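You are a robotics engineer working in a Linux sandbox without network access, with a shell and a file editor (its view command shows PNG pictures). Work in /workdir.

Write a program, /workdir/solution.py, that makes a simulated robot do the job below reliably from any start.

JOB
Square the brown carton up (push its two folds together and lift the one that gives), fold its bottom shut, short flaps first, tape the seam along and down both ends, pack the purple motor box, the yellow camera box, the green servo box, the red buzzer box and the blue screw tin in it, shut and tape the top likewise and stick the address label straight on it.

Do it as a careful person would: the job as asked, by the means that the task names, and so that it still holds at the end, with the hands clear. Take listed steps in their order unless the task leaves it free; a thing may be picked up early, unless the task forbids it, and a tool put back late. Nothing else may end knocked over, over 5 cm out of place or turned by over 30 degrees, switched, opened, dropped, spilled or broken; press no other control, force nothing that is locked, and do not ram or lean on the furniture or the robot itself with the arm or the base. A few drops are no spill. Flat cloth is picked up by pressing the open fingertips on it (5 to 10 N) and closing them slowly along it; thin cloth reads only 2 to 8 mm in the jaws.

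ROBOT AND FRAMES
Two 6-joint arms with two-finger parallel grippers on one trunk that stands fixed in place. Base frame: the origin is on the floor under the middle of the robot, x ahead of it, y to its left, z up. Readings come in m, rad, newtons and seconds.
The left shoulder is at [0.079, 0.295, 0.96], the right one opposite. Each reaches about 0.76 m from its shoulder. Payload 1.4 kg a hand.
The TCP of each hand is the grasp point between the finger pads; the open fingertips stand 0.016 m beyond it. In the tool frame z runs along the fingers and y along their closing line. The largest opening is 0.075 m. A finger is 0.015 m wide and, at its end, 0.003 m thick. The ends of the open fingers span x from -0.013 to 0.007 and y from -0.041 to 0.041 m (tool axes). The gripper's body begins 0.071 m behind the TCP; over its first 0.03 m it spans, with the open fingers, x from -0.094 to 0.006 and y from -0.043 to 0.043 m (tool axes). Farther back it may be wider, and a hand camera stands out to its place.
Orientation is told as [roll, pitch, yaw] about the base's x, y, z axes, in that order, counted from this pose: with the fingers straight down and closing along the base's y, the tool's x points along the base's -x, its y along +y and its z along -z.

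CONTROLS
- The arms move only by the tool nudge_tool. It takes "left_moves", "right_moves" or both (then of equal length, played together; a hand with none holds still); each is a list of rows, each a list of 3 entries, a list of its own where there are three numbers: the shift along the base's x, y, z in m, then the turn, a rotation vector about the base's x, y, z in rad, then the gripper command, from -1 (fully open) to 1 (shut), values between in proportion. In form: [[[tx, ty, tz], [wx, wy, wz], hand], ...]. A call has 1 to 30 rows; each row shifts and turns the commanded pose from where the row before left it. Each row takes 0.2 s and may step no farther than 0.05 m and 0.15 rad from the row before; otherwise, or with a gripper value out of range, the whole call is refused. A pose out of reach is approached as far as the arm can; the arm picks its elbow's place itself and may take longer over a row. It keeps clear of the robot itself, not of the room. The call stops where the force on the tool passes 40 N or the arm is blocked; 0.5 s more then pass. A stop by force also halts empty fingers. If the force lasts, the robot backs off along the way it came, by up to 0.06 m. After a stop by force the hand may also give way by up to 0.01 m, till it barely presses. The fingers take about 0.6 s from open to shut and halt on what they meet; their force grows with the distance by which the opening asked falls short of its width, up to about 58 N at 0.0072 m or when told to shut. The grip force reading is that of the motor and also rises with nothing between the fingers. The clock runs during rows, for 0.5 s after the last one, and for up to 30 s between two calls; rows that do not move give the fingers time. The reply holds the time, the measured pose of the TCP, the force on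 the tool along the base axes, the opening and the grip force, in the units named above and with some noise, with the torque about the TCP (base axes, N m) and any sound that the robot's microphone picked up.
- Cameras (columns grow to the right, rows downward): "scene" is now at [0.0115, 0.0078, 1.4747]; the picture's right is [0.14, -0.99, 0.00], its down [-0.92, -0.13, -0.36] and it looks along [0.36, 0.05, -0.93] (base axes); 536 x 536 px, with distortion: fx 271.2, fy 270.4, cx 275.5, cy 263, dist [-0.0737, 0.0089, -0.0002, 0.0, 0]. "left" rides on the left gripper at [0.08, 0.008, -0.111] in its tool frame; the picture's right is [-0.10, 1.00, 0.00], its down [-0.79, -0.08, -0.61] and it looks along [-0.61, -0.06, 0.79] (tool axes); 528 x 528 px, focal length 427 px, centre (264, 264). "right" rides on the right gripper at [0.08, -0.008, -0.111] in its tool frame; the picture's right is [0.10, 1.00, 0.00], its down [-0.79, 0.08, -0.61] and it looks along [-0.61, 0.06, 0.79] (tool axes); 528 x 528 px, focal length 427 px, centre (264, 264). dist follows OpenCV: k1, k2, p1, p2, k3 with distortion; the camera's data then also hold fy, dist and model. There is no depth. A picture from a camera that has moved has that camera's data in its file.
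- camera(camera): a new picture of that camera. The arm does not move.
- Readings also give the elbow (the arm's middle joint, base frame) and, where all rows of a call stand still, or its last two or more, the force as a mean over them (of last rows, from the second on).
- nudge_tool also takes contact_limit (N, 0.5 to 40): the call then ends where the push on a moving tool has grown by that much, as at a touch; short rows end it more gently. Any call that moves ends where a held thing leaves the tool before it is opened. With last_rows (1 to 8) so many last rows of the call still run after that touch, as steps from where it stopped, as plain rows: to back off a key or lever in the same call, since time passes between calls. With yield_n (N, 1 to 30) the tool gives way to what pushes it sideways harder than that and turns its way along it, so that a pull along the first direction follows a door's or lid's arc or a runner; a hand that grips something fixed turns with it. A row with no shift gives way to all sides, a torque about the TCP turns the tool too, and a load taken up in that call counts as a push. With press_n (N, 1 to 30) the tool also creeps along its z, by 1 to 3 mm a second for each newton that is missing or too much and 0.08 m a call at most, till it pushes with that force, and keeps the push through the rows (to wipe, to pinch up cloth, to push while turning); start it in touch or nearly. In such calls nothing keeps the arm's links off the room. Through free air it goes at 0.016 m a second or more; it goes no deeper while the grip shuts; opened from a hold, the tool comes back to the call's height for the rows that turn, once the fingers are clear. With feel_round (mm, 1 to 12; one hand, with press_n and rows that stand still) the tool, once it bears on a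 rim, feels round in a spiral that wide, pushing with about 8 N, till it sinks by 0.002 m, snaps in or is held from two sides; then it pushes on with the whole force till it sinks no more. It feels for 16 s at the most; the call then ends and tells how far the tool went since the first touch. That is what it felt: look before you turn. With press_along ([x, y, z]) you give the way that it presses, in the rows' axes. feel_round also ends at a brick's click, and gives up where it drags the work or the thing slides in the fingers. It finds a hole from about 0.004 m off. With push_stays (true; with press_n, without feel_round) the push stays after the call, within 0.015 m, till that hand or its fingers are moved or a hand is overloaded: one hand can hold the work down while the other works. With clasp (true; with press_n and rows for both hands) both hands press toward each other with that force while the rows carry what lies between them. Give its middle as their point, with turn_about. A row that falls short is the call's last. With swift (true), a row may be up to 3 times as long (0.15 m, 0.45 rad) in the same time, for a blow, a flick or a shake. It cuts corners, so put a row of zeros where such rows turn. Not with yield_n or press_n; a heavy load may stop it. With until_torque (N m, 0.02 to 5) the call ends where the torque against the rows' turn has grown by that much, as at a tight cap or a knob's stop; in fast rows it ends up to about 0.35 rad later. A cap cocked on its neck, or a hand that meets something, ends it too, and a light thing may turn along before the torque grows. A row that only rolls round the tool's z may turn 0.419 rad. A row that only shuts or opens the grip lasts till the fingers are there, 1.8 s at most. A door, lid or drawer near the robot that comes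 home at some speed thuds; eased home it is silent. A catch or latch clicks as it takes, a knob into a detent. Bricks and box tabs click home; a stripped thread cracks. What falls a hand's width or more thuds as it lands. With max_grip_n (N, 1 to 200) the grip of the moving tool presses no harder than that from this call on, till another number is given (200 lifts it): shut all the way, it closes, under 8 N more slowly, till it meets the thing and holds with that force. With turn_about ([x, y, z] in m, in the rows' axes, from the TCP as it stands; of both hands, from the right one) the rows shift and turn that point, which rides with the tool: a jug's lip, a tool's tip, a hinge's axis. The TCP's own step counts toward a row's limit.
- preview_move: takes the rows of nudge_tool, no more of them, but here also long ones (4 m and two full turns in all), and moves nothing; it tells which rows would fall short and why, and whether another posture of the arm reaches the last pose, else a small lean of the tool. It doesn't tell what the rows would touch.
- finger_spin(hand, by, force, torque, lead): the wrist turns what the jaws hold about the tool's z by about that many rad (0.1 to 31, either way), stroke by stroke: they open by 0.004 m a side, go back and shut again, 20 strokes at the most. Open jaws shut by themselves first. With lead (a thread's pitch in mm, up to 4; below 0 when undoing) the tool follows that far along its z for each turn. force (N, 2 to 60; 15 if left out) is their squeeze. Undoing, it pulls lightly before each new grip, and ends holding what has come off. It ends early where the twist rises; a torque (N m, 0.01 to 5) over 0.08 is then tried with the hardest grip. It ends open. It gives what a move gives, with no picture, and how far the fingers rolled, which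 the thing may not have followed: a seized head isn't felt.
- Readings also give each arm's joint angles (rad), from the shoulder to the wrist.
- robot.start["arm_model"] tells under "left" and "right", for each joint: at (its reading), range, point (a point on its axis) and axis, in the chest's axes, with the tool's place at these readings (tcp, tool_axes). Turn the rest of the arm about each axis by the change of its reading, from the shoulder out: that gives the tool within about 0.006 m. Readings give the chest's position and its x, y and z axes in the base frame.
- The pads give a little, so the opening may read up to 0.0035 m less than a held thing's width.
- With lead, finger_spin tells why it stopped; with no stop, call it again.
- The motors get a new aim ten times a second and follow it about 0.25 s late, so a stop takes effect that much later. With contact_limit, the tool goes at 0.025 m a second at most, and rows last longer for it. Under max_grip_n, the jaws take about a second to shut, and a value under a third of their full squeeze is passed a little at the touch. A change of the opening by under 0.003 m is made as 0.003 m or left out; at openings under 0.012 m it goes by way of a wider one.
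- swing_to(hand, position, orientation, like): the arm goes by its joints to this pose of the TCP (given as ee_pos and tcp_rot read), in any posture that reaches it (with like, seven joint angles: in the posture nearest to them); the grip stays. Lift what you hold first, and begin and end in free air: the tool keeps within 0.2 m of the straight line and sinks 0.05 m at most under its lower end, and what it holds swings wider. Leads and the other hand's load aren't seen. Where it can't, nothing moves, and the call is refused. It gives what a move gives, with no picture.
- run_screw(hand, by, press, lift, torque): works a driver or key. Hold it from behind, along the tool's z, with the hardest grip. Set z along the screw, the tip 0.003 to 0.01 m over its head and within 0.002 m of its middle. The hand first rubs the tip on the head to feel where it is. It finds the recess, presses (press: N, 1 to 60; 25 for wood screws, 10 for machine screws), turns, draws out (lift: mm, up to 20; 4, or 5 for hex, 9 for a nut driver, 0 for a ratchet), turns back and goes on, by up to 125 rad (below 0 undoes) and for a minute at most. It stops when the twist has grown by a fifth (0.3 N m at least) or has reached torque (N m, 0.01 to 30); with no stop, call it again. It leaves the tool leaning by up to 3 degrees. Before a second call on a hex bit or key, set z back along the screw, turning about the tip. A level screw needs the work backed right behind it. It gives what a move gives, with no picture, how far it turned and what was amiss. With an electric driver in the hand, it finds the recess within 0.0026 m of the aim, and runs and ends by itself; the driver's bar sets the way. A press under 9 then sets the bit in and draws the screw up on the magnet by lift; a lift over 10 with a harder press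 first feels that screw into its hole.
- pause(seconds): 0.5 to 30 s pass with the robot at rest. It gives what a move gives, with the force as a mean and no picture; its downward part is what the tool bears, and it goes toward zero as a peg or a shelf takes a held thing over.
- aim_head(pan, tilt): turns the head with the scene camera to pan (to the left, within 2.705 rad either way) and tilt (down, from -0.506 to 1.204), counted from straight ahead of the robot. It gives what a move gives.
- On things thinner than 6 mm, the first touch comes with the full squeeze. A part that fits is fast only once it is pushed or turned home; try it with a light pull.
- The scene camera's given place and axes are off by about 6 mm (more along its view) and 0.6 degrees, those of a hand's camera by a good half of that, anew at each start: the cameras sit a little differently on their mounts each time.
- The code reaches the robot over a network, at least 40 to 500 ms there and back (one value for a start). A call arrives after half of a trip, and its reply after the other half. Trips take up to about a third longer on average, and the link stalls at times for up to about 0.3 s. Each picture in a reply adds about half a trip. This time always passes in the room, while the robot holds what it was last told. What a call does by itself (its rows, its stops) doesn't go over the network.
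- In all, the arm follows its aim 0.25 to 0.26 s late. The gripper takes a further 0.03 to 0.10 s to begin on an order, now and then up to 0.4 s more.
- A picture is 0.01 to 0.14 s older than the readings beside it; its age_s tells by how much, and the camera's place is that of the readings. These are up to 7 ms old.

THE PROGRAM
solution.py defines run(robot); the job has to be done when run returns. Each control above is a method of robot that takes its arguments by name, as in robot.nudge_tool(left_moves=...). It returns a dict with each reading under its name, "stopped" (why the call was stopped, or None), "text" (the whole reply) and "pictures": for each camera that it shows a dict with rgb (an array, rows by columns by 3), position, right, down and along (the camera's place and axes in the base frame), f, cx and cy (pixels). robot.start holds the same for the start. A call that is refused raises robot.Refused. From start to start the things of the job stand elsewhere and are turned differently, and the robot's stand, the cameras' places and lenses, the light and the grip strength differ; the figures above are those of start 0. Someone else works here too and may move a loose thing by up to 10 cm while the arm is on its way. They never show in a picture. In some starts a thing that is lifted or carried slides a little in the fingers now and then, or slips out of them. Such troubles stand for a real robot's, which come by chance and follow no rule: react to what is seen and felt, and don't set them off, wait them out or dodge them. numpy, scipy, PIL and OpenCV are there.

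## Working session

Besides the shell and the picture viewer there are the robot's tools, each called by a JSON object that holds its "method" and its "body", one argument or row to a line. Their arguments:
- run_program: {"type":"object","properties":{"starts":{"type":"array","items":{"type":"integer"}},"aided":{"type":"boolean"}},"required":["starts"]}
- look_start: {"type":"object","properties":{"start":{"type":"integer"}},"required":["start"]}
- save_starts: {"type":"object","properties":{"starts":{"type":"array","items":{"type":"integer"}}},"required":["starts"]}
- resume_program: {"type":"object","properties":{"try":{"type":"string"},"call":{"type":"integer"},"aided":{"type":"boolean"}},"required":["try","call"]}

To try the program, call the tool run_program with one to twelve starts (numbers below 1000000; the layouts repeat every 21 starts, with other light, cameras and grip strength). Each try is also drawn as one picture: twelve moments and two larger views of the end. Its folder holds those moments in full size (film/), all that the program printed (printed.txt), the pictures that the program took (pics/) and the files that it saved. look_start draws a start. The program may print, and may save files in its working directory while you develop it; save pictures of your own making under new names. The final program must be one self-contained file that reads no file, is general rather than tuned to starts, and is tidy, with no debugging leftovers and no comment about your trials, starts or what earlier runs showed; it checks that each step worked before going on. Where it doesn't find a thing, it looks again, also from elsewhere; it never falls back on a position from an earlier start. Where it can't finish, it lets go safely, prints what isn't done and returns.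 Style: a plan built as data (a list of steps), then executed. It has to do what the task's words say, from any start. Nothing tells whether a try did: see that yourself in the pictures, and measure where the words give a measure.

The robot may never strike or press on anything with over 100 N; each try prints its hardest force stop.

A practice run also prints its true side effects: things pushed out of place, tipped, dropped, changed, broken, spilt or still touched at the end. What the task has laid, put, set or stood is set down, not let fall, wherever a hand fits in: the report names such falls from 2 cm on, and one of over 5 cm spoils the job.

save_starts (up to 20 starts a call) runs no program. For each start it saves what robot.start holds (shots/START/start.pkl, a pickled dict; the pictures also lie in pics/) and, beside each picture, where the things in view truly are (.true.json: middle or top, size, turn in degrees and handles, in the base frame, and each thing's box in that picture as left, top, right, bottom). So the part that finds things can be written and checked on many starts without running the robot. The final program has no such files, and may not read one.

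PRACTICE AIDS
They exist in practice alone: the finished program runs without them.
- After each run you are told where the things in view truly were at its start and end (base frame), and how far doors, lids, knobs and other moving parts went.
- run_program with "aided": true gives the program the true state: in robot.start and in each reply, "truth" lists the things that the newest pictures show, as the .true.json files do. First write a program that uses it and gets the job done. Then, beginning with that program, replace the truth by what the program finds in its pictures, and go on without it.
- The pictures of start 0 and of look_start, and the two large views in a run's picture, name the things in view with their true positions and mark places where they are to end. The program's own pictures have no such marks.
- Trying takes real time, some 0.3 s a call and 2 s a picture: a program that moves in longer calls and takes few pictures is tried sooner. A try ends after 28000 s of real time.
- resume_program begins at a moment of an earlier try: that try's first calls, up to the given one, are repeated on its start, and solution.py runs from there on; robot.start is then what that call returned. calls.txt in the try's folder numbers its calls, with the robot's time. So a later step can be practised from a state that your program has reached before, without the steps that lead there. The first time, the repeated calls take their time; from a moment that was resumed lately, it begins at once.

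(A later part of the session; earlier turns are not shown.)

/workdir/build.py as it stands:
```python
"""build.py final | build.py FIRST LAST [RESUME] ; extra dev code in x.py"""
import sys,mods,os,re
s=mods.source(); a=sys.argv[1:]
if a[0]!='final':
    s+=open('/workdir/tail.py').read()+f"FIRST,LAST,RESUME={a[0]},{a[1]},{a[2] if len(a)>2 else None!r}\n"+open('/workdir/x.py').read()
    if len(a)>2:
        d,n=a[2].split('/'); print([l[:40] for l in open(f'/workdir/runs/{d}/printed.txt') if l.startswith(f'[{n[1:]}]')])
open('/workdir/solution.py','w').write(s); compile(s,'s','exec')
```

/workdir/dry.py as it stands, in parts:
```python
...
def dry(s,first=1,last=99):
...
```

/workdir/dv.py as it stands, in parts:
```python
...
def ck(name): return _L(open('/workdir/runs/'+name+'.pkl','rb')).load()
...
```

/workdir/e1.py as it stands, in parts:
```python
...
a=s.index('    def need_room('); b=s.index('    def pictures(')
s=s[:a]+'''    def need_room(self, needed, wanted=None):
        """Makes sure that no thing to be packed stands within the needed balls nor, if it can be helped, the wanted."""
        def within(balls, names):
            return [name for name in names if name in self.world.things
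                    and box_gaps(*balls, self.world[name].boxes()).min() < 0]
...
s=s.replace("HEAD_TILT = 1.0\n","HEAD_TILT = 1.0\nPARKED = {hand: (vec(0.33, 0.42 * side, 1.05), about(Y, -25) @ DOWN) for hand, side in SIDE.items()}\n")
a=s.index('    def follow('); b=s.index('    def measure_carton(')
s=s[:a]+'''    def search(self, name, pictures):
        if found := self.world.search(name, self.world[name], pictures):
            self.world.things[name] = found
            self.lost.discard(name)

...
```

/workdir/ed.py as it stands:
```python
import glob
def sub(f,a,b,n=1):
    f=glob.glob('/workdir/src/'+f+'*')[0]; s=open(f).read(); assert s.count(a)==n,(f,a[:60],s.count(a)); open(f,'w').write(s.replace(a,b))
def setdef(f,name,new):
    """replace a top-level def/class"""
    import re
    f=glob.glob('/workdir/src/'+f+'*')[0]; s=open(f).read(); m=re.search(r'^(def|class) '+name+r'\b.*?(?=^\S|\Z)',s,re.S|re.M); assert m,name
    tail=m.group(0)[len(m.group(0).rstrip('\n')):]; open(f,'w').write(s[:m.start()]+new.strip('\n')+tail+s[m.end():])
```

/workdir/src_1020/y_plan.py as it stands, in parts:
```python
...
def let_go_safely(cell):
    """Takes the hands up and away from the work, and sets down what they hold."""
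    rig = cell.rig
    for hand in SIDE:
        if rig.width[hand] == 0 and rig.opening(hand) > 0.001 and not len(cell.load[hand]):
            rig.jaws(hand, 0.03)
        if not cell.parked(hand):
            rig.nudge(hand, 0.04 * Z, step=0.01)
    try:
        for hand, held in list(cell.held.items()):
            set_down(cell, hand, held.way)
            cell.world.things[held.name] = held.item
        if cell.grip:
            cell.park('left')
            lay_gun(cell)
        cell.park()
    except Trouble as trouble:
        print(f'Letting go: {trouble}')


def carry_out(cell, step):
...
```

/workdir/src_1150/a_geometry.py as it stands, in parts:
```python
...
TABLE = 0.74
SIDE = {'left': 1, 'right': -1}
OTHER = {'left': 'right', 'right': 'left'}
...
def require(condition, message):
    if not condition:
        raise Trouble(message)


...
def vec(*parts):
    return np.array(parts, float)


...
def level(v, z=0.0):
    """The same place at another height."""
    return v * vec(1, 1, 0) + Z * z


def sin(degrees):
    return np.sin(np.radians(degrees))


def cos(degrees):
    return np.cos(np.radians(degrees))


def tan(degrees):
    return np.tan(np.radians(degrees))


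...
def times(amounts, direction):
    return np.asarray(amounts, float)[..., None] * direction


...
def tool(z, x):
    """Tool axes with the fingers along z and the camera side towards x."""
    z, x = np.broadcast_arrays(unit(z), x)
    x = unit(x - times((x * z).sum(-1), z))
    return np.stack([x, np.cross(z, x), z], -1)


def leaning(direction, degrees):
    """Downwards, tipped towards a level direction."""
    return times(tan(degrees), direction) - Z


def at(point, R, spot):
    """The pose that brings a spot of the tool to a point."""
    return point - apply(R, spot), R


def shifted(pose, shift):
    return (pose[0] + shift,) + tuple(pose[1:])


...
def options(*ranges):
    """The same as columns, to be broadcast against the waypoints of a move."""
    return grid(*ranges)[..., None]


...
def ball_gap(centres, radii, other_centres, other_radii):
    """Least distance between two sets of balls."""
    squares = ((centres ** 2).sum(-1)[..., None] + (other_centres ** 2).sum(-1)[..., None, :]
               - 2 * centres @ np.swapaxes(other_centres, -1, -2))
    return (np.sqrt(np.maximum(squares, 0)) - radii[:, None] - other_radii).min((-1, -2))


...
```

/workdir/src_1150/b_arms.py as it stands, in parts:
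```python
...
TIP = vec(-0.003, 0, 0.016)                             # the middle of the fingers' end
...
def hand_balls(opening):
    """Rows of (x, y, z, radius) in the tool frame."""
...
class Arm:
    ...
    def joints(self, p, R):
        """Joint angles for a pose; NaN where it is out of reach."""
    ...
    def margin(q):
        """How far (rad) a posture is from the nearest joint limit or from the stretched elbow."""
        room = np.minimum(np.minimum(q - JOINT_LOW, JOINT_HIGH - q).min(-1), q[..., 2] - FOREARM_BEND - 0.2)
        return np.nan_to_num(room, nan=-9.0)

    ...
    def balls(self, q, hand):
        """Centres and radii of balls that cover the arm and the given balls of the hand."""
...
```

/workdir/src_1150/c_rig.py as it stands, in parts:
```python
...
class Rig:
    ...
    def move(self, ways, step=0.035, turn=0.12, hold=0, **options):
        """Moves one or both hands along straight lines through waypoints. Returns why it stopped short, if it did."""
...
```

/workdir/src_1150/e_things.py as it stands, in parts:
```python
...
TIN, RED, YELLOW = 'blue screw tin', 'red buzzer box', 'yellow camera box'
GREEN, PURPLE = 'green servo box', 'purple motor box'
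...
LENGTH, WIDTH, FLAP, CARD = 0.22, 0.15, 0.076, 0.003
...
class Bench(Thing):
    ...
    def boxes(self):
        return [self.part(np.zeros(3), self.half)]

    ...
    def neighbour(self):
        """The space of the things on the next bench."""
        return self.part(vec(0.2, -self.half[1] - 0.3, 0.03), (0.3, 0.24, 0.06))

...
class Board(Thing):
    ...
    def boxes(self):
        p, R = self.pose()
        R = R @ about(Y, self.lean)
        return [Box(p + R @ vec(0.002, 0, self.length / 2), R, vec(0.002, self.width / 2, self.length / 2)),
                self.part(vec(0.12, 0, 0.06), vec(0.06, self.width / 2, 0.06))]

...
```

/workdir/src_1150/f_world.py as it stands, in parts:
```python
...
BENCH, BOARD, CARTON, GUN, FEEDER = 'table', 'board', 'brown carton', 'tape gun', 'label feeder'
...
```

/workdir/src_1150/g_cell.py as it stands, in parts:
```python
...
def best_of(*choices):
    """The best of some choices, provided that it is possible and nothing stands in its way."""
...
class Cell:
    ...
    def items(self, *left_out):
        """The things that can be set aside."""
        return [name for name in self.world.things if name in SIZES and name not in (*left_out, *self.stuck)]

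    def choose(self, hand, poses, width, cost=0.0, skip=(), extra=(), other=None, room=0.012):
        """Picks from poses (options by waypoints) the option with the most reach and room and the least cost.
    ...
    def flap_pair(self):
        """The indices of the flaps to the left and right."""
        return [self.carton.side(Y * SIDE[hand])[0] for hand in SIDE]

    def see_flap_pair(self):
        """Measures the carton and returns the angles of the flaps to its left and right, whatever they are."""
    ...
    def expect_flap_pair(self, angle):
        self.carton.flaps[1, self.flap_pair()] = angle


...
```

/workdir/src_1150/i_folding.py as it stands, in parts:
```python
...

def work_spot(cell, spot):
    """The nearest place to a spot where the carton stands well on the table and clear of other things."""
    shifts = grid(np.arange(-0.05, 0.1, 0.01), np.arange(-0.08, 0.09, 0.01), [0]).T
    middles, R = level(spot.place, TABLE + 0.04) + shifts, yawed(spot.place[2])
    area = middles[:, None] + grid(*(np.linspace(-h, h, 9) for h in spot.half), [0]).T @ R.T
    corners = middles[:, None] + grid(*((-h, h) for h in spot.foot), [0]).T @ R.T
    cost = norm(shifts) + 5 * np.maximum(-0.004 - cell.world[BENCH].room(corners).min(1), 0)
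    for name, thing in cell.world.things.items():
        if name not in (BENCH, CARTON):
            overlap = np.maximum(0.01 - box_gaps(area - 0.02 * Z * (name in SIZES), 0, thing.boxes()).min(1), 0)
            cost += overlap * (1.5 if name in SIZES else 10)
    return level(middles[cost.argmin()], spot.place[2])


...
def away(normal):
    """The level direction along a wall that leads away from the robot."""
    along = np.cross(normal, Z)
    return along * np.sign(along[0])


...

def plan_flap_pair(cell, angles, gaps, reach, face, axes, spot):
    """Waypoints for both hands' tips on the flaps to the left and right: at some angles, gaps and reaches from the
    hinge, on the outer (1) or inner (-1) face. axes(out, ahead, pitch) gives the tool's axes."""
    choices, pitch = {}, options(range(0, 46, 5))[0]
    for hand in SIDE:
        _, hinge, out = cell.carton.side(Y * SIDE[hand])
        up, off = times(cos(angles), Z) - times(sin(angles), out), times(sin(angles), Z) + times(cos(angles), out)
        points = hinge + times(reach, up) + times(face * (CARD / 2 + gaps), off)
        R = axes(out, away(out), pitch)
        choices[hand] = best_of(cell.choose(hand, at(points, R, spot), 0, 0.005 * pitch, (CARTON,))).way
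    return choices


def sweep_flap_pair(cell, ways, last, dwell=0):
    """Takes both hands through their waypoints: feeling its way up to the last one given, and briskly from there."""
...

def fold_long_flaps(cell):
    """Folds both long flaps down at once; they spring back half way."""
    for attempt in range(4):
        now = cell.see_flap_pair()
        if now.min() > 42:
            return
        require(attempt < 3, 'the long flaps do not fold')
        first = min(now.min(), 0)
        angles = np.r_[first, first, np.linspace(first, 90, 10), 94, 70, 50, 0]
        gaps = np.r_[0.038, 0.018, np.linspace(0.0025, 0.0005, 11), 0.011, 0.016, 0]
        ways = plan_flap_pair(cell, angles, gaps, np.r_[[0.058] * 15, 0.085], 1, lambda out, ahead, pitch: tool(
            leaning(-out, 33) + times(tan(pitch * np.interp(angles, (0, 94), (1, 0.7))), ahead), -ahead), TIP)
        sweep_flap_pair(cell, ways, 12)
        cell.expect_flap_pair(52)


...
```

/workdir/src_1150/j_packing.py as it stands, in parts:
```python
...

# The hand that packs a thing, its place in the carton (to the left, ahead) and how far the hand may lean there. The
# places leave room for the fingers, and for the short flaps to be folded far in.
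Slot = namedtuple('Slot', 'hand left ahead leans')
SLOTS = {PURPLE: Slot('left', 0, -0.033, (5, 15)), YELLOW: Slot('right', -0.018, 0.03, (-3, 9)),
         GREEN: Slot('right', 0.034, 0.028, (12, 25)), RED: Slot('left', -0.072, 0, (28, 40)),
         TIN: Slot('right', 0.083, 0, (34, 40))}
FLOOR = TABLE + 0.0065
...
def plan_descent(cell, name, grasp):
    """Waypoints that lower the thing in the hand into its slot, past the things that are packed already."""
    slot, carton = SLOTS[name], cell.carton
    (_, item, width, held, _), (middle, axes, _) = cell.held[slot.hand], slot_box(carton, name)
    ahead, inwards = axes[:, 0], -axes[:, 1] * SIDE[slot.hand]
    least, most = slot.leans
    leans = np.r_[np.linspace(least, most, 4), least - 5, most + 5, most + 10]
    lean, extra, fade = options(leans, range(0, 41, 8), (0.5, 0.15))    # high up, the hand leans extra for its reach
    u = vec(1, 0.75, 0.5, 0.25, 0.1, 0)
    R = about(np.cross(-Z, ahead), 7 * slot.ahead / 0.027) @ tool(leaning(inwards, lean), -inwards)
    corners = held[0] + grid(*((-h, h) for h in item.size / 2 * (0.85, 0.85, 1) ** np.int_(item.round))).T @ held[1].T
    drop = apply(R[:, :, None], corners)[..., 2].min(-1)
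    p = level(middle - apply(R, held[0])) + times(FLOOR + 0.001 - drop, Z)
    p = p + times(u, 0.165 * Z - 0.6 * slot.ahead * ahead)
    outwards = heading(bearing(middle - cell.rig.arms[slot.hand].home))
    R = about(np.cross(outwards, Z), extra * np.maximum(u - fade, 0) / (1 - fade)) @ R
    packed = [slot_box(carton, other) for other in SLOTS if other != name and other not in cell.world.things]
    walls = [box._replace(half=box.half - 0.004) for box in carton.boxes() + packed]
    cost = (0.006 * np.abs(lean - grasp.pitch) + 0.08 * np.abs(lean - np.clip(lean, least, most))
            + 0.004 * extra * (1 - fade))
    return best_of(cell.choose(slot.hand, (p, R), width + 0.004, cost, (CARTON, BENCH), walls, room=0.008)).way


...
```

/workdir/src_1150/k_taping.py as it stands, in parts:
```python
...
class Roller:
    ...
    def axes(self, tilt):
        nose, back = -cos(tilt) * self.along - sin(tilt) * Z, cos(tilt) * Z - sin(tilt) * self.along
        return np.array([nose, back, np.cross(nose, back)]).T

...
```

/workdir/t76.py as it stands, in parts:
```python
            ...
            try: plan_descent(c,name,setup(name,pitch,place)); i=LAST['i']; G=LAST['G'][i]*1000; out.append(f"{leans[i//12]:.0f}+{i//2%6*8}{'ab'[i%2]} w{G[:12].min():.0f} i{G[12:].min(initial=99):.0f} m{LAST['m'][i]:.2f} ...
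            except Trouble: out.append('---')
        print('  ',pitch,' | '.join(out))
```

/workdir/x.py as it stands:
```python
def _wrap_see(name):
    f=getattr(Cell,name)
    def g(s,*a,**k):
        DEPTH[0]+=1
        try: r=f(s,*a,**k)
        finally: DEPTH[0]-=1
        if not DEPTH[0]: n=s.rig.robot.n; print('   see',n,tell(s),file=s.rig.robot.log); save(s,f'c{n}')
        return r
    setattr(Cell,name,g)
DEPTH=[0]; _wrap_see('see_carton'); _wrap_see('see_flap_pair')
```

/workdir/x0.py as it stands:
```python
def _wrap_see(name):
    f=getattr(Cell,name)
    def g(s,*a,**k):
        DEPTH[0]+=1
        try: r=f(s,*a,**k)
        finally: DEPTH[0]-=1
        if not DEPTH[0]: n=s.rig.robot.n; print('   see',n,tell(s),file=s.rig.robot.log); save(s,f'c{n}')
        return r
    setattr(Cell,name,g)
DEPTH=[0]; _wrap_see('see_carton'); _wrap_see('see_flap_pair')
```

```bash
cd /workdir; cp -r src src_1245; cat > e9.py <<'E'
from ed import *
sub('j','''# The hand that packs a thing, its place in the carton (to the left, ahead) and how far the hand may lean there. The
# places leave room for the fingers, and for the short flaps to be folded far in.
Slot = namedtuple('Slot', 'hand left ahead leans')
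SLOTS = {PURPLE: Slot('left', 0, -0.033, (5, 15)), YELLOW: Slot('right', -0.018, 0.03, (-3, 9)),
         GREEN: Slot('right', 0.034, 0.028, (12, 25)), RED: Slot('left', -0.072, 0, (28, 40)),
''','''# The hand that packs a thing, its place in the carton (to the left, ahead), how far the hand may lean there, and how
# far to the left of that place the thing comes down before it is snugged up to its neighbour. The places leave room
# for the fingers, and for the short flaps to be folded far in.
Slot = namedtuple('Slot', 'hand left ahead leans snug', defaults=[0])
SLOTS = {PURPLE: Slot('left', 0, -0.033, (5, 15)), YELLOW: Slot('right', -0.018, 0.03, (-3, 9)),
         GREEN: Slot('right', 0.025, 0.028, (12, 25), 0.009), RED: Slot('left', -0.072, 0, (28, 40)),
''')
sub('j',"p = p + times(u, 0.165 * Z - 0.6 * slot.ahead * ahead)\n","p = p + times(u, 0.165 * Z - 0.6 * slot.ahead * ahead) + times(slot.snug * (u > 0), axes[:, 1])\n")
setdef('i','plan_flap_pair','''
def plan_flap(cell, hand, angles, gaps, reach, face, axes, spot):
    """Chooses waypoints for a hand's tip on the flap on its side: at some angles, gaps and reaches from the hinge, on
    the outer (1) or inner (-1) face. axes(out, ahead, pitch) gives the tool's axes."""
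    (_, hinge, out), pitch = cell.carton.side(Y * SIDE[hand]), options(range(0, 46, 5))[0]
    up, off = times(cos(angles), Z) - times(sin(angles), out), times(sin(angles), Z) + times(cos(angles), out)
    points = hinge + times(reach, up) + times(face * (CARD / 2 + gaps), off)
    return cell.choose(hand, at(points, axes(out, away(out), pitch), spot), 0, 0.005 * pitch, (CARTON,))


def plan_flap_pair(cell, *course):
    return {hand: best_of(plan_flap(cell, hand, *course)).way for hand in SIDE}
''')
sub('i','''        except Trouble:
            rig.move({hand: ways[hand][i::-1] for hand in SIDE}, 0.015)
            raise
''','''        except Trouble as trouble:
            rig.move({hand: ways[hand][i::-1] for hand in SIDE}, 0.015)
            raise Jammed(str(trouble))
''')
sub('i','''

def work_spot(''','''

class Jammed(Trouble):
    """A flap does not give way."""


def work_spot(''')
setdef('i','fold_long_flaps','''
def long_flap_course(first, last):
    """How a tip folds a long flap from one angle to another, which it reaches at waypoint 12."""
    angles = np.r_[first, first, np.linspace(first, last - 4, 10), last - vec(0, 24, 44), 0]
    gaps = np.r_[0.038, 0.018, np.linspace(0.0025, 0.0005, 11), 0.011, 0.016, 0]
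    return angles, gaps, np.r_[[0.058] * 15, 0.085], 1, lambda out, ahead, pitch: tool(
        leaning(-out, 33) + times(tan(pitch * np.interp(angles, (0, 94), (1, 0.7))), ahead), -ahead), TIP


def unblock_long_flaps(cell, rank):
    """A short flap that stands too high blocks the long ones. One hand holds the highest (rank 0) or the other one
    down, while the other hand leans a long flap over it."""
    first, carton, plans = min(cell.see_flap_pair().min(), 0), cell.carton, []
    _, hinge, end = sorted((carton.side(X), carton.side(-X)), key=lambda side: carton.flaps[1, side[0]])[rank]
    lean, pitch, aside, turn = options(range(0, 31, 5), range(0, 46, 5), (0, 0.015, 0.03), (1, -1))
    heights = np.r_[0.1, 0.04, [-0.005] * 12, 0.04, 0.1]
    for hand in SIDE:
        side, _, out = carton.side(Y * SIDE[hand])
        fold = plan_flap(cell, OTHER[hand], *long_flap_course(first, 56))
        R = tool(leaning(-out, lean) + times(tan(pitch), away(out)), times(-turn, away(out)))
        poses = at(hinge - 0.055 * end + times(aside, out) + times(heights, Z), R, TIP)
        hold = cell.choose(hand, poses, 0, 0.002 * pitch, (CARTON,), [carton.boxes()[3 * side + 2]], fold.swept, 0.03)
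        plans.append((hold, fold))
    plan = max(plans, key=lambda plan: sum(choice.score for choice in plan))
    sweep_flap_pair(cell, {choice.hand: best_of(choice).way for choice in plan}, 12)


def fold_long_flaps(cell):
    """Folds both long flaps down at once; they spring back half way."""
    for attempt in range(4):
        now = cell.see_flap_pair()
        if now.min() > 42:
            return
        require(attempt < 3, 'the long flaps do not fold')
        try:
            sweep_flap_pair(cell, plan_flap_pair(cell, *long_flap_course(min(now.min(), 0), 94)), 12)
            cell.expect_flap_pair(52)
        except Jammed:
            with contextlib.suppress(Jammed):
                unblock_long_flaps(cell, attempt % 2)
''')
E
python e9.py; cat > t80.py <<'E'
from dv import *
import dv
class S(Exception): pass
def sw(cell,ways,last):
    B={}
    for h,w in ways.items():
        arm=cell.rig.arms[h]; p=np.array([x[0] for x in w]); R=np.array([x[1] for x in w]); q=arm.joints(p,R); B[h]=arm.balls(q,hand_balls(0))
        print('   ',h,'m%.2f'%arm.margin(q).min(),(p[12]+R[12]@TIP-level(cell.carton.place,TABLE)).round(3),'z',R[12][:,2].round(2),'x',R[12][:,0].round(2),'own flap %.3f'%arm.gaps(q,hand_balls(0),[cell.carton.boxes()[3*cell.carton.side(Y*SIDE[h])[0]+2]])[:,-2].min())
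    print('    apart',ball_gap(*B['left'],*B['right']).min().round(3))
dv.sweep_flap_pair=sw
Cell.see_flap_pair=lambda s:s.carton.flaps[1,s.flap_pair()]
for run in ('105_start50','105_start42','105_start47'):
    c,n,_=ck(run+'/s18'); print(run,c.carton.place,c.carton.flaps[1])
    for rank in (0,1):
        print(' rank',rank)
        try: unblock_long_flaps(c,rank)
        except Trouble as t: print('   ',t)
E
python t80.py; python t76.py | sed -n '/green/,$p'; sed -n '/def gaps/,/^    def /p' src/b_arms.py
```

```text
105_start50 [  0.4509  -0.0014 156.3627] [-0.6171 77.1131  0.0931 81.1247]
 rank 0
green servo box Slot(hand='right', left=0.025, ahead=0.028, leans=(12, 25), snug=0.009)
   0 --- | --- | 7+8a w3 i-3 m0.39 | --- | --- | 7+8b w3 i-3 m0.05
   10 --- | --- | 7+8a w2 i-2 m0.38 | --- | --- | 7+8b w2 i-2 m0.03
   20 12+8b w9 i-3 m0.27 | --- | 12+8a w9 i-3 m0.53 | 12+8b w9 i-3 m0.17 | --- | 12+8b w9 i-3 m0.31
   30 16+8a w8 i-3 m0.30 | --- | 16+0a w8 i-3 m0.34 | 16+8b w8 i-3 m0.37 | --- | 16+8a w8 i-3 m0.33
   40 16+8a w8 i-2 m0.29 | --- | 16+0a w8 i-2 m0.33 | 16+8b w8 i-2 m0.36 | --- | 16+8a w8 i-2 m0.32
   50 16+8a w8 i-2 m0.28 | 21+8b w-1 i-3 m0.15 | 16+0a w8 i-2 m0.32 | 21+8a w-1 i-3 m0.39 | --- | 16+8a w8 i-2 m0.31
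red buzzer box Slot(hand='left', left=-0.072, ahead=0, leans=(28, 40), snug=0)
   10 32+0b w7 i15 m0.53 | 32+0b w7 i15 m0.52 | 32+0b w7 i15 m0.51 | 32+8a w7 i15 m0.43 | 32+0b w7 i15 m0.38 | 32+0b w7 i15 m0.66
   20 32+0b w5 i15 m0.53 | 32+0b w5 i15 m0.52 | 32+0b w5 i15 m0.51 | 32+8a w5 i15 m0.43 | 32+0b w5 i15 m0.39 | 32+0b w5 i15 m0.67
   30 36+0a w6 i13 m0.64 | 36+0a w6 i13 m0.65 | 36+0a w6 i13 m0.62 | 36+8a w6 i13 m0.55 | 36+0a w6 i13 m0.48 | 36+0a w6 i13 m0.77
   40 40+0a w5 i10 m0.75 | 40+0a w5 i10 m0.76 | 40+0a w5 i10 m0.72 | 40+0a w5 i10 m0.35 | 40+0a w5 i10 m0.57 | 40+0a w5 i10 m0.88
   50 40+0a w7 i13 m0.74 | 40+0a w7 i13 m0.75 | 40+0a w7 i13 m0.71 | 40+0a w7 i13 m0.33 | 40+0a w7 i13 m0.56 | 40+0a w7 i13 m0.87
   55 40+0a w8 i14 m0.74 | 40+0a w8 i14 m0.74 | 40+0a w8 i14 m0.71 | 40+0a w8 i14 m0.32 | 40+0a w8 i14 m0.56 | 40+0a w8 i14 m0.87
blue screw tin Slot(hand='right', left=0.083, ahead=0, leans=(34, 40), snug=0)
   10 40+0a w4 i12 m0.36 | 40+8a w4 i12 m0.31 | 40+0a w4 i12 m0.73 | 40+0a w4 i12 m0.31 | 40+8b w4 i12 m0.32 | 40+0a w4 i12 m0.36
   20 40+0a w4 i10 m0.37 | 40+8a w4 i10 m0.31 | 40+0a w4 i10 m0.73 | 40+0a w4 i10 m0.31 | 40+8b w4 i10 m0.33 | 40+0a w4 i10 m0.36
   30 40+0a w3 i8 m0.37 | 40+8a w3 i8 m0.31 | 40+0a w3 i8 m0.73 | 40+0a w3 i8 m0.32 | 40+8b w3 i8 m0.33 | 40+0a w3 i8 m0.37
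   40 40+0a w2 i5 m0.38 | 40+8a w2 i5 m0.32 | 40+0a w2 i5 m0.74 | 40+0a w2 i5 m0.33 | 40+8b w2 i5 m0.34 | 40+0a w2 i5 m0.38
   50 40+0a w2 i8 m0.36 | 40+8a w2 i8 m0.30 | 40+0a w2 i8 m0.73 | 40+0a w2 i8 m0.31 | 40+8b w2 i8 m0.32 | 40+0a w2 i8 m0.36
   55 40+0a w1 i9 m0.35 | 40+8a w1 i9 m0.30 | 40+0a w1 i9 m0.72 | 40+0a w1 i9 m0.30 | 40+8b w1 i9 m0.31 | 40+0a w1 i9 m0.35
    def gaps(self, q, hand, boxes, other=None):
        """Clearance from each box and, last, from the balls of the other arm."""
        centres, radii = self.balls(q, hand)
        gaps = box_gaps(centres, radii, boxes)
        if other is None:
            return gaps
        return np.concatenate([gaps, ball_gap(centres, radii, *other)[..., None] - 0.015], -1)

    def route(self, start, goal, hand, boxes, other):Traceback (most recent call last):
  File "/workdir/t80.py", line 16, in <module>
    try: unblock_long_flaps(c,rank)
         ~~~~~~~~~~~~~~~~~~^^^^^^^^
  File "<string>", line 2043, in unblock_long_flaps
  File "/workdir/t80.py", line 8, in sw
    print('   ',h,'m%.2f'%arm.margin(q).min(),(p[12]+R[12]@TIP-level(cell.carton.place,TABLE)).round(3),'z',R[12][:,2].round(2),'x',R[12][:,0].round(2),'own flap %.3f'%arm.gaps(q,hand_balls(0),[cell.carton.boxes()[3*cell.carton.side(Y*SIDE[h])[0]+2]])[:,-2].min())
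                                                                                                                                                                        ~~~~~~~~~~~~~~~~~~~~~~~~~~~~~~~~~~~~~~~~~~~~~~~~~~~~~~~~~~~~~~~~~~~~~~~~~~~~~~~~~~~^^^^^^
IndexError: index -2 is out of bounds for axis 1 with size 1
```

```bash
cd /workdir; cat > e10.py <<'E'
from ed import *
sub('j',"GREEN: Slot('right', 0.025, 0.028, (12, 25), 0.009)","GREEN: Slot('right', 0.027, 0.028, (12, 25), 0.007)")
sub('j',"p = p + times(u, 0.165 * Z - 0.6 * slot.ahead * ahead) + times(slot.snug * (u > 0), axes[:, 1])\n","p = p + times(u, 0.165 * Z - 0.6 * slot.ahead * ahead) + slot.snug * axes[:, 1]\n")
sub('j',"    return best_of(cell.choose(slot.hand, (p, R), width + 0.004, cost, (CARTON, BENCH), walls, room=0.008)).way\n",
"    way = best_of(cell.choose(slot.hand, (p, R), width + 0.004, cost, (CARTON, BENCH), walls, room=0.008)).way\n    return way[:-1] + [shifted(way[-1], -slot.snug * axes[:, 1])]\n")
E
python e10.py; sed -i 's/\[:,-2\]/[:,0]/' t80.py; python t80.py; python t76.py | sed -n '/green/,/red/p'
```

```text
105_start50 [  0.4509  -0.0014 156.3627] [-0.6171 77.1131  0.0931 81.1247]
 rank 0
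    left m0.89 [-0.051  0.025  0.085] z [ 0.43 -0.27 -0.86] x [-0.81  0.31 -0.5 ] own flap 0.021
    right m0.89 [-0.008 -0.028  0.127] z [ 0.22  0.5  -0.84] x [-0.92  0.4  -0.  ] own flap -0.007
    apart 0.04
 rank 1
    left m0.33 [0.063 0.002 0.085] z [ 0.39 -0.17 -0.91] x [-0.83  0.36 -0.42] own flap 0.007
    right m0.89 [-0.008 -0.028  0.127] z [ 0.22  0.5  -0.84] x [-0.92  0.4  -0.  ] own flap -0.007
    apart 0.023
105_start42 [  0.4517   0.0018 154.9116] [-0.3684 83.8943 -1.3313 82.4911]
 rank 0
    left m0.33 [0.063 0.001 0.085] z [ 0.38 -0.18 -0.91] x [-0.82  0.38 -0.42] own flap 0.007
    right m0.90 [-0.009 -0.028  0.127] z [ 0.23  0.49 -0.84] x [-0.91  0.42  0.  ] own flap -0.007
    apart 0.023
 rank 1
    left m0.90 [-0.051  0.027  0.085] z [ 0.42 -0.28 -0.86] x [-0.8   0.33 -0.5 ] own flap 0.021
    right m0.90 [-0.009 -0.028  0.127] z [ 0.23  0.49 -0.84] x [-0.91  0.42  0.  ] own flap -0.007
    apart 0.04
105_start47 [  0.4804  -0.002  155.9924] [-0.1697 83.4121 -0.493  80.7018]
 rank 0
    left m0.31 [0.063 0.002 0.085] z [ 0.46 -0.2  -0.87] x [-0.79  0.35 -0.5 ] own flap 0.005
    right m0.86 [-0.008 -0.028  0.127] z [ 0.22  0.5  -0.84] x [-0.91  0.41  0.  ] own flap -0.007
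    apart 0.021
 rank 1
    left m0.87 [-0.051  0.026  0.085] z [ 0.42 -0.27 -0.86] x [-0.81  0.31 -0.5 ] own flap 0.021
    right m0.86 [-0.008 -0.028  0.127] z [ 0.22  0.5  -0.84] x [-0.91  0.41  0.  ] own flap -0.007
    apart 0.04
green servo box Slot(hand='right', left=0.027, ahead=0.028, leans=(12, 25), snug=0.007)
   0 12+8b w5 i2 m0.28 | 21+8b w3 i-0 m0.20 | 12+8a w5 i2 m0.54 | 12+8b w5 i2 m0.19 | --- | 12+8b w5 i2 m0.32
   10 12+8b w3 i1 m0.28 | 21+8b w3 i-1 m0.20 | 12+8a w3 i1 m0.54 | 12+8b w3 i1 m0.19 | --- | 12+8b w3 i1 m0.32
   20 12+8b w3 i3 m0.27 | 21+8b w3 i-2 m0.19 | 12+8a w3 i3 m0.53 | 16+8a w7 i0 m0.24 | --- | 12+8b w3 i3 m0.31
   30 12+8b w3 i5 m0.25 | 21+8b w4 i-0 m0.18 | 12+8a w3 i5 m0.53 | 16+8b w9 i2 m0.37 | --- | 12+8b w3 i5 m0.29
   40 16+8a w9 i3 m0.29 | 21+8b w6 i1 m0.16 | 16+0a w9 i3 m0.33 | 16+8b w9 i3 m0.36 | --- | 16+8a w9 i3 m0.32
   50 16+8a w9 i4 m0.28 | 21+8b w7 i2 m0.15 | 16+0a w9 i4 m0.32 | 16+8b w9 i4 m0.35 | --- | 16+8a w9 i4 m0.31
red buzzer box Slot(hand='left', left=-0.072, ahead=0, leans=(28, 40), snug=0)
```

```bash
cd /workdir; grep -h FAIL g3.txt g4.txt g5.txt | cut -c1-600; sed -n '602,606p' runs/105_start50/calls.txt | cut -c1-150; cp x0.py x.py; python build.py 19 20 105_start50/s18; cat > t81.py <<'E'
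import dry,dv,sys
from dry import *
dv.print=lambda *a:dry.LOG.append('<'+str(a[0]).split(': ',1)[-1]+'>'); dv.let_go_safely=dry._raise
_pg=dv.plan_grasp
def pg(c,n):
    r=_pg(c,n)
    if n==GREEN: print('   pg',sys._getframe(1).f_code.co_name,c.world[n].place.round(3),c.carton.place.round(3),None if not r else (round(r.choice.score,2),r.pitch,r.choice.blockers), '' if r else dry.WHY)
    return r
dv.plan_grasp=pg
dry.dry(int(sys.argv[1]),1,14)
E
(for a in "13 0" "14 7" "14 14" "15 0" "16 0" "15 7" "16 7" "15 14" "16 14"; do set -- $a; echo NOISE $1; NOISE=$1 python t81.py $2; done > h1.txt 2>&1 &) ; sleep 1
```

```text
0 670s/22s [1] aside blue 0.08, aside green 0.22, push 0.51,0.04,99 [2] aside yellow 0.23 [14] aside green 0.00, <the green servo box cannot be taken> FAIL @pack:2327/<lambda>:54/require:34
7 637s/17s [1] aside blue 0.25, aside green 0.08, aside yellow 0.03, push 0.54,0.05,89 [12] pack:l m0.08 [14] <the green servo box cannot be taken> FAIL @pack:2327/<lambda>:54/require:34
14 751s/28s [1] aside blue 0.06, aside yellow 0.08, aside purple 0.17, push 0.54,0.10,105 [2] aside green 0.03, aside green 0.29 [14] STUCK green 0.00, aside green 0.00, <the green servo box cannot be taken> FAIL @pack:2327/<lambda>:54/require:34
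602 1128.1 s nudge_tool
603 1133.3 s nudge_tool
604 1133.5 s camera
605 1138.5 s nudge_tool
606 1138.6 s camera
[]
```

{"method": "resume_program", "body": {
  "try": "105_start50",
  "call": 604,
  "aided": true
}}

```text
start 50: the program ran to its end; ended at 1556 s after 255 calls; force stops 4, the hardest at 43 N; side effects: none; picture: runs/106_start50/film.png
truly, at the start (base frame, m): brown carton middle [0.465, 0.035, 0.742], turned -90.0 degrees; purple motor box middle [0.463, 0.357, 0.764], turned -120.0 degrees; brown carton inside top [0.425, 0.035, 0.818], turned -90.0 degrees; yellow camera box middle [0.45, -0.274, 0.758], turned -167.0 degrees; green servo box middle [0.322, -0.367, 0.757], turned 95.0 degrees; red buzzer box middle [0.347, 0.336, 0.753], turned 57.0 degrees; blue screw tin middle [0.562, -0.26, 0.756], turned 14.0 degrees; address label middle [0.495, 0.245, 0.815], turned -90.0 degrees; brown carton back bottom flap middle [0.381, -0.115, 0.751], turned to 0.0 degrees (shut 90.0, open 0.0); brown carton left bottom flap middle [0.385, 0.07, 0.748], turned to 0.0 degrees (shut 90.0, open 0.0); brown carton front bottom flap middle [0.381, 0.035, 0.742], turned to 0.0 degrees (shut 90.0, open 0.0); brown carton back wall middle [0.465, -0.115, 0.751], turned to 178.0 degrees (shut 90.0, open 0.0); brown carton left wall middle [0.465, 0.07, 0.748], turned to 2.0 degrees (shut 90.0, open 0.0); label feeder middle [0.521, 0.245, 0.777], turned -90.0 degrees; brown carton back top flap middle [0.549, -0.115, 0.751], turned to 0.0 degrees (shut 90.0, open 0.0); brown carton left top flap middle [0.545, 0.07, 0.748], turned to 0.0 degrees (shut 90.0, open 0.0)
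truly, at the end (base frame, m): brown carton middle [0.428, -0.061, 0.787], turned 160.0 degrees; red buzzer box middle [0.529, -0.014, 0.76], turned 71.0 degrees; address label middle [0.495, 0.245, 0.815], turned -90.0 degrees; red tape gun middle [0.525, -0.404, 0.769], turned 55.0 degrees; label feeder middle [0.521, 0.245, 0.777], turned -90.0 degrees; brown carton front top flap middle [0.441, -0.025, 0.833], turned to 89.8 degrees (shut 90.0, open 0.0); brown carton right top flap middle [0.384, 0.038, 0.829], turned to 89.7 degrees (shut 90.0, open 0.0)
truly, parts that move: brown carton back bottom flap turns from 90 (shut) to 0 (open) degrees: 0 at the start, -10.9 to 90.4 on the way, 90 at the end; brown carton left bottom flap turns from 90 (shut) to 0 (open) degrees: 0 at the start, 0 to 172 on the way, 89.7 at the end; brown carton front bottom flap turns from 90 (shut) to 0 (open) degrees: 0 at the start, -1.8 to 90.4 on the way, 90 at the end; brown carton back wall turns from 90 (shut) to 0 (open) degrees: 178 at the start, 45 to 178 on the way, 90.9 at the end; brown carton left wall turns from 90 (shut) to 0 (open) degrees: 2 at the start, 2 to 135 on the way, 89.1 at the end; brown carton back top flap turns from 90 (shut) to 0 (open) degrees: 0 at the start, 0 to 90.2 on the way, 89.9 at the end; brown carton left top flap turns from 90 (shut) to 0 (open) degrees: 0 at the start, -62.3 to 138.1 on the way, 89.7 at the end; brown carton front top flap turns from 90 (shut) to 0 (open) degrees: 0 at the start, -1.2 to 90.3 on the way, 89.8 at the end
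   ! 614 ['fold_long_flaps:2054', 'sweep_flap_pair:2010'] stopped in row 3 (right hand): the force on the tool passed its limit  
   T 614 a move was stopped in row 3 (right hand): the force on the tool passed ['fold_long_flaps:2054', 'sweep_flap_pair:2010', 'go:545']
   T 615 a move was stopped in row 3 (right hand): the force on the tool passed ['fold_long_flaps:2054', 'sweep_flap_pair:2014']
   ! 645 ['fold_long_flaps:2054', 'sweep_flap_pair:2010'] stopped in row 3 (right hand): the force on the tool passed its limit  
   T 645 a move was stopped in row 3 (right hand): the force on the tool passed ['fold_long_flaps:2054', 'sweep_flap_pair:2010', 'go:545']
   T 646 a move was stopped in row 3 (right hand): the force on the tool passed ['fold_long_flaps:2054', 'sweep_flap_pair:2014']
   ! 676 ['fold_long_flaps:2054', 'sweep_flap_pair:2010'] stopped in row 3 (right hand): the force on the tool passed its limit  
   T 676 a move was stopped in row 3 (right hand): the force on the tool passed ['fold_long_flaps:2054', 'sweep_flap_pair:2010', 'go:545']
   T 677 a move was stopped in row 3 (right hand): the force on the tool passed ['fold_long_flaps:2054', 'sweep_flap_pair:2014']
   T 697 the long flaps do not fold ['fold_long_flaps:2052']
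fold the top's long flaps: the long flaps do not fold
   ! 707 ['fold_long_flaps:2054', 'sweep_flap_pair:2010'] stopped in row 3 (right hand): the force on the tool passed its limit  
   T 707 a move was stopped in row 3 (right hand): the force on the tool passed ['fold_long_flaps:2054', 'sweep_flap_pair:2010', 'go:545']
   T 708 a move was stopped in row 3 (right hand): the force on the tool passed ['fold_long_flaps:2054', 'sweep_flap_pair:2014']
[20] c859 1556s cpu10 tape the top: mine 0.443,0.008,160 sk89 fl[90 90 90 90] | true 0.454,0.012,0.788,-20 up1.00 FT90 RT90
```

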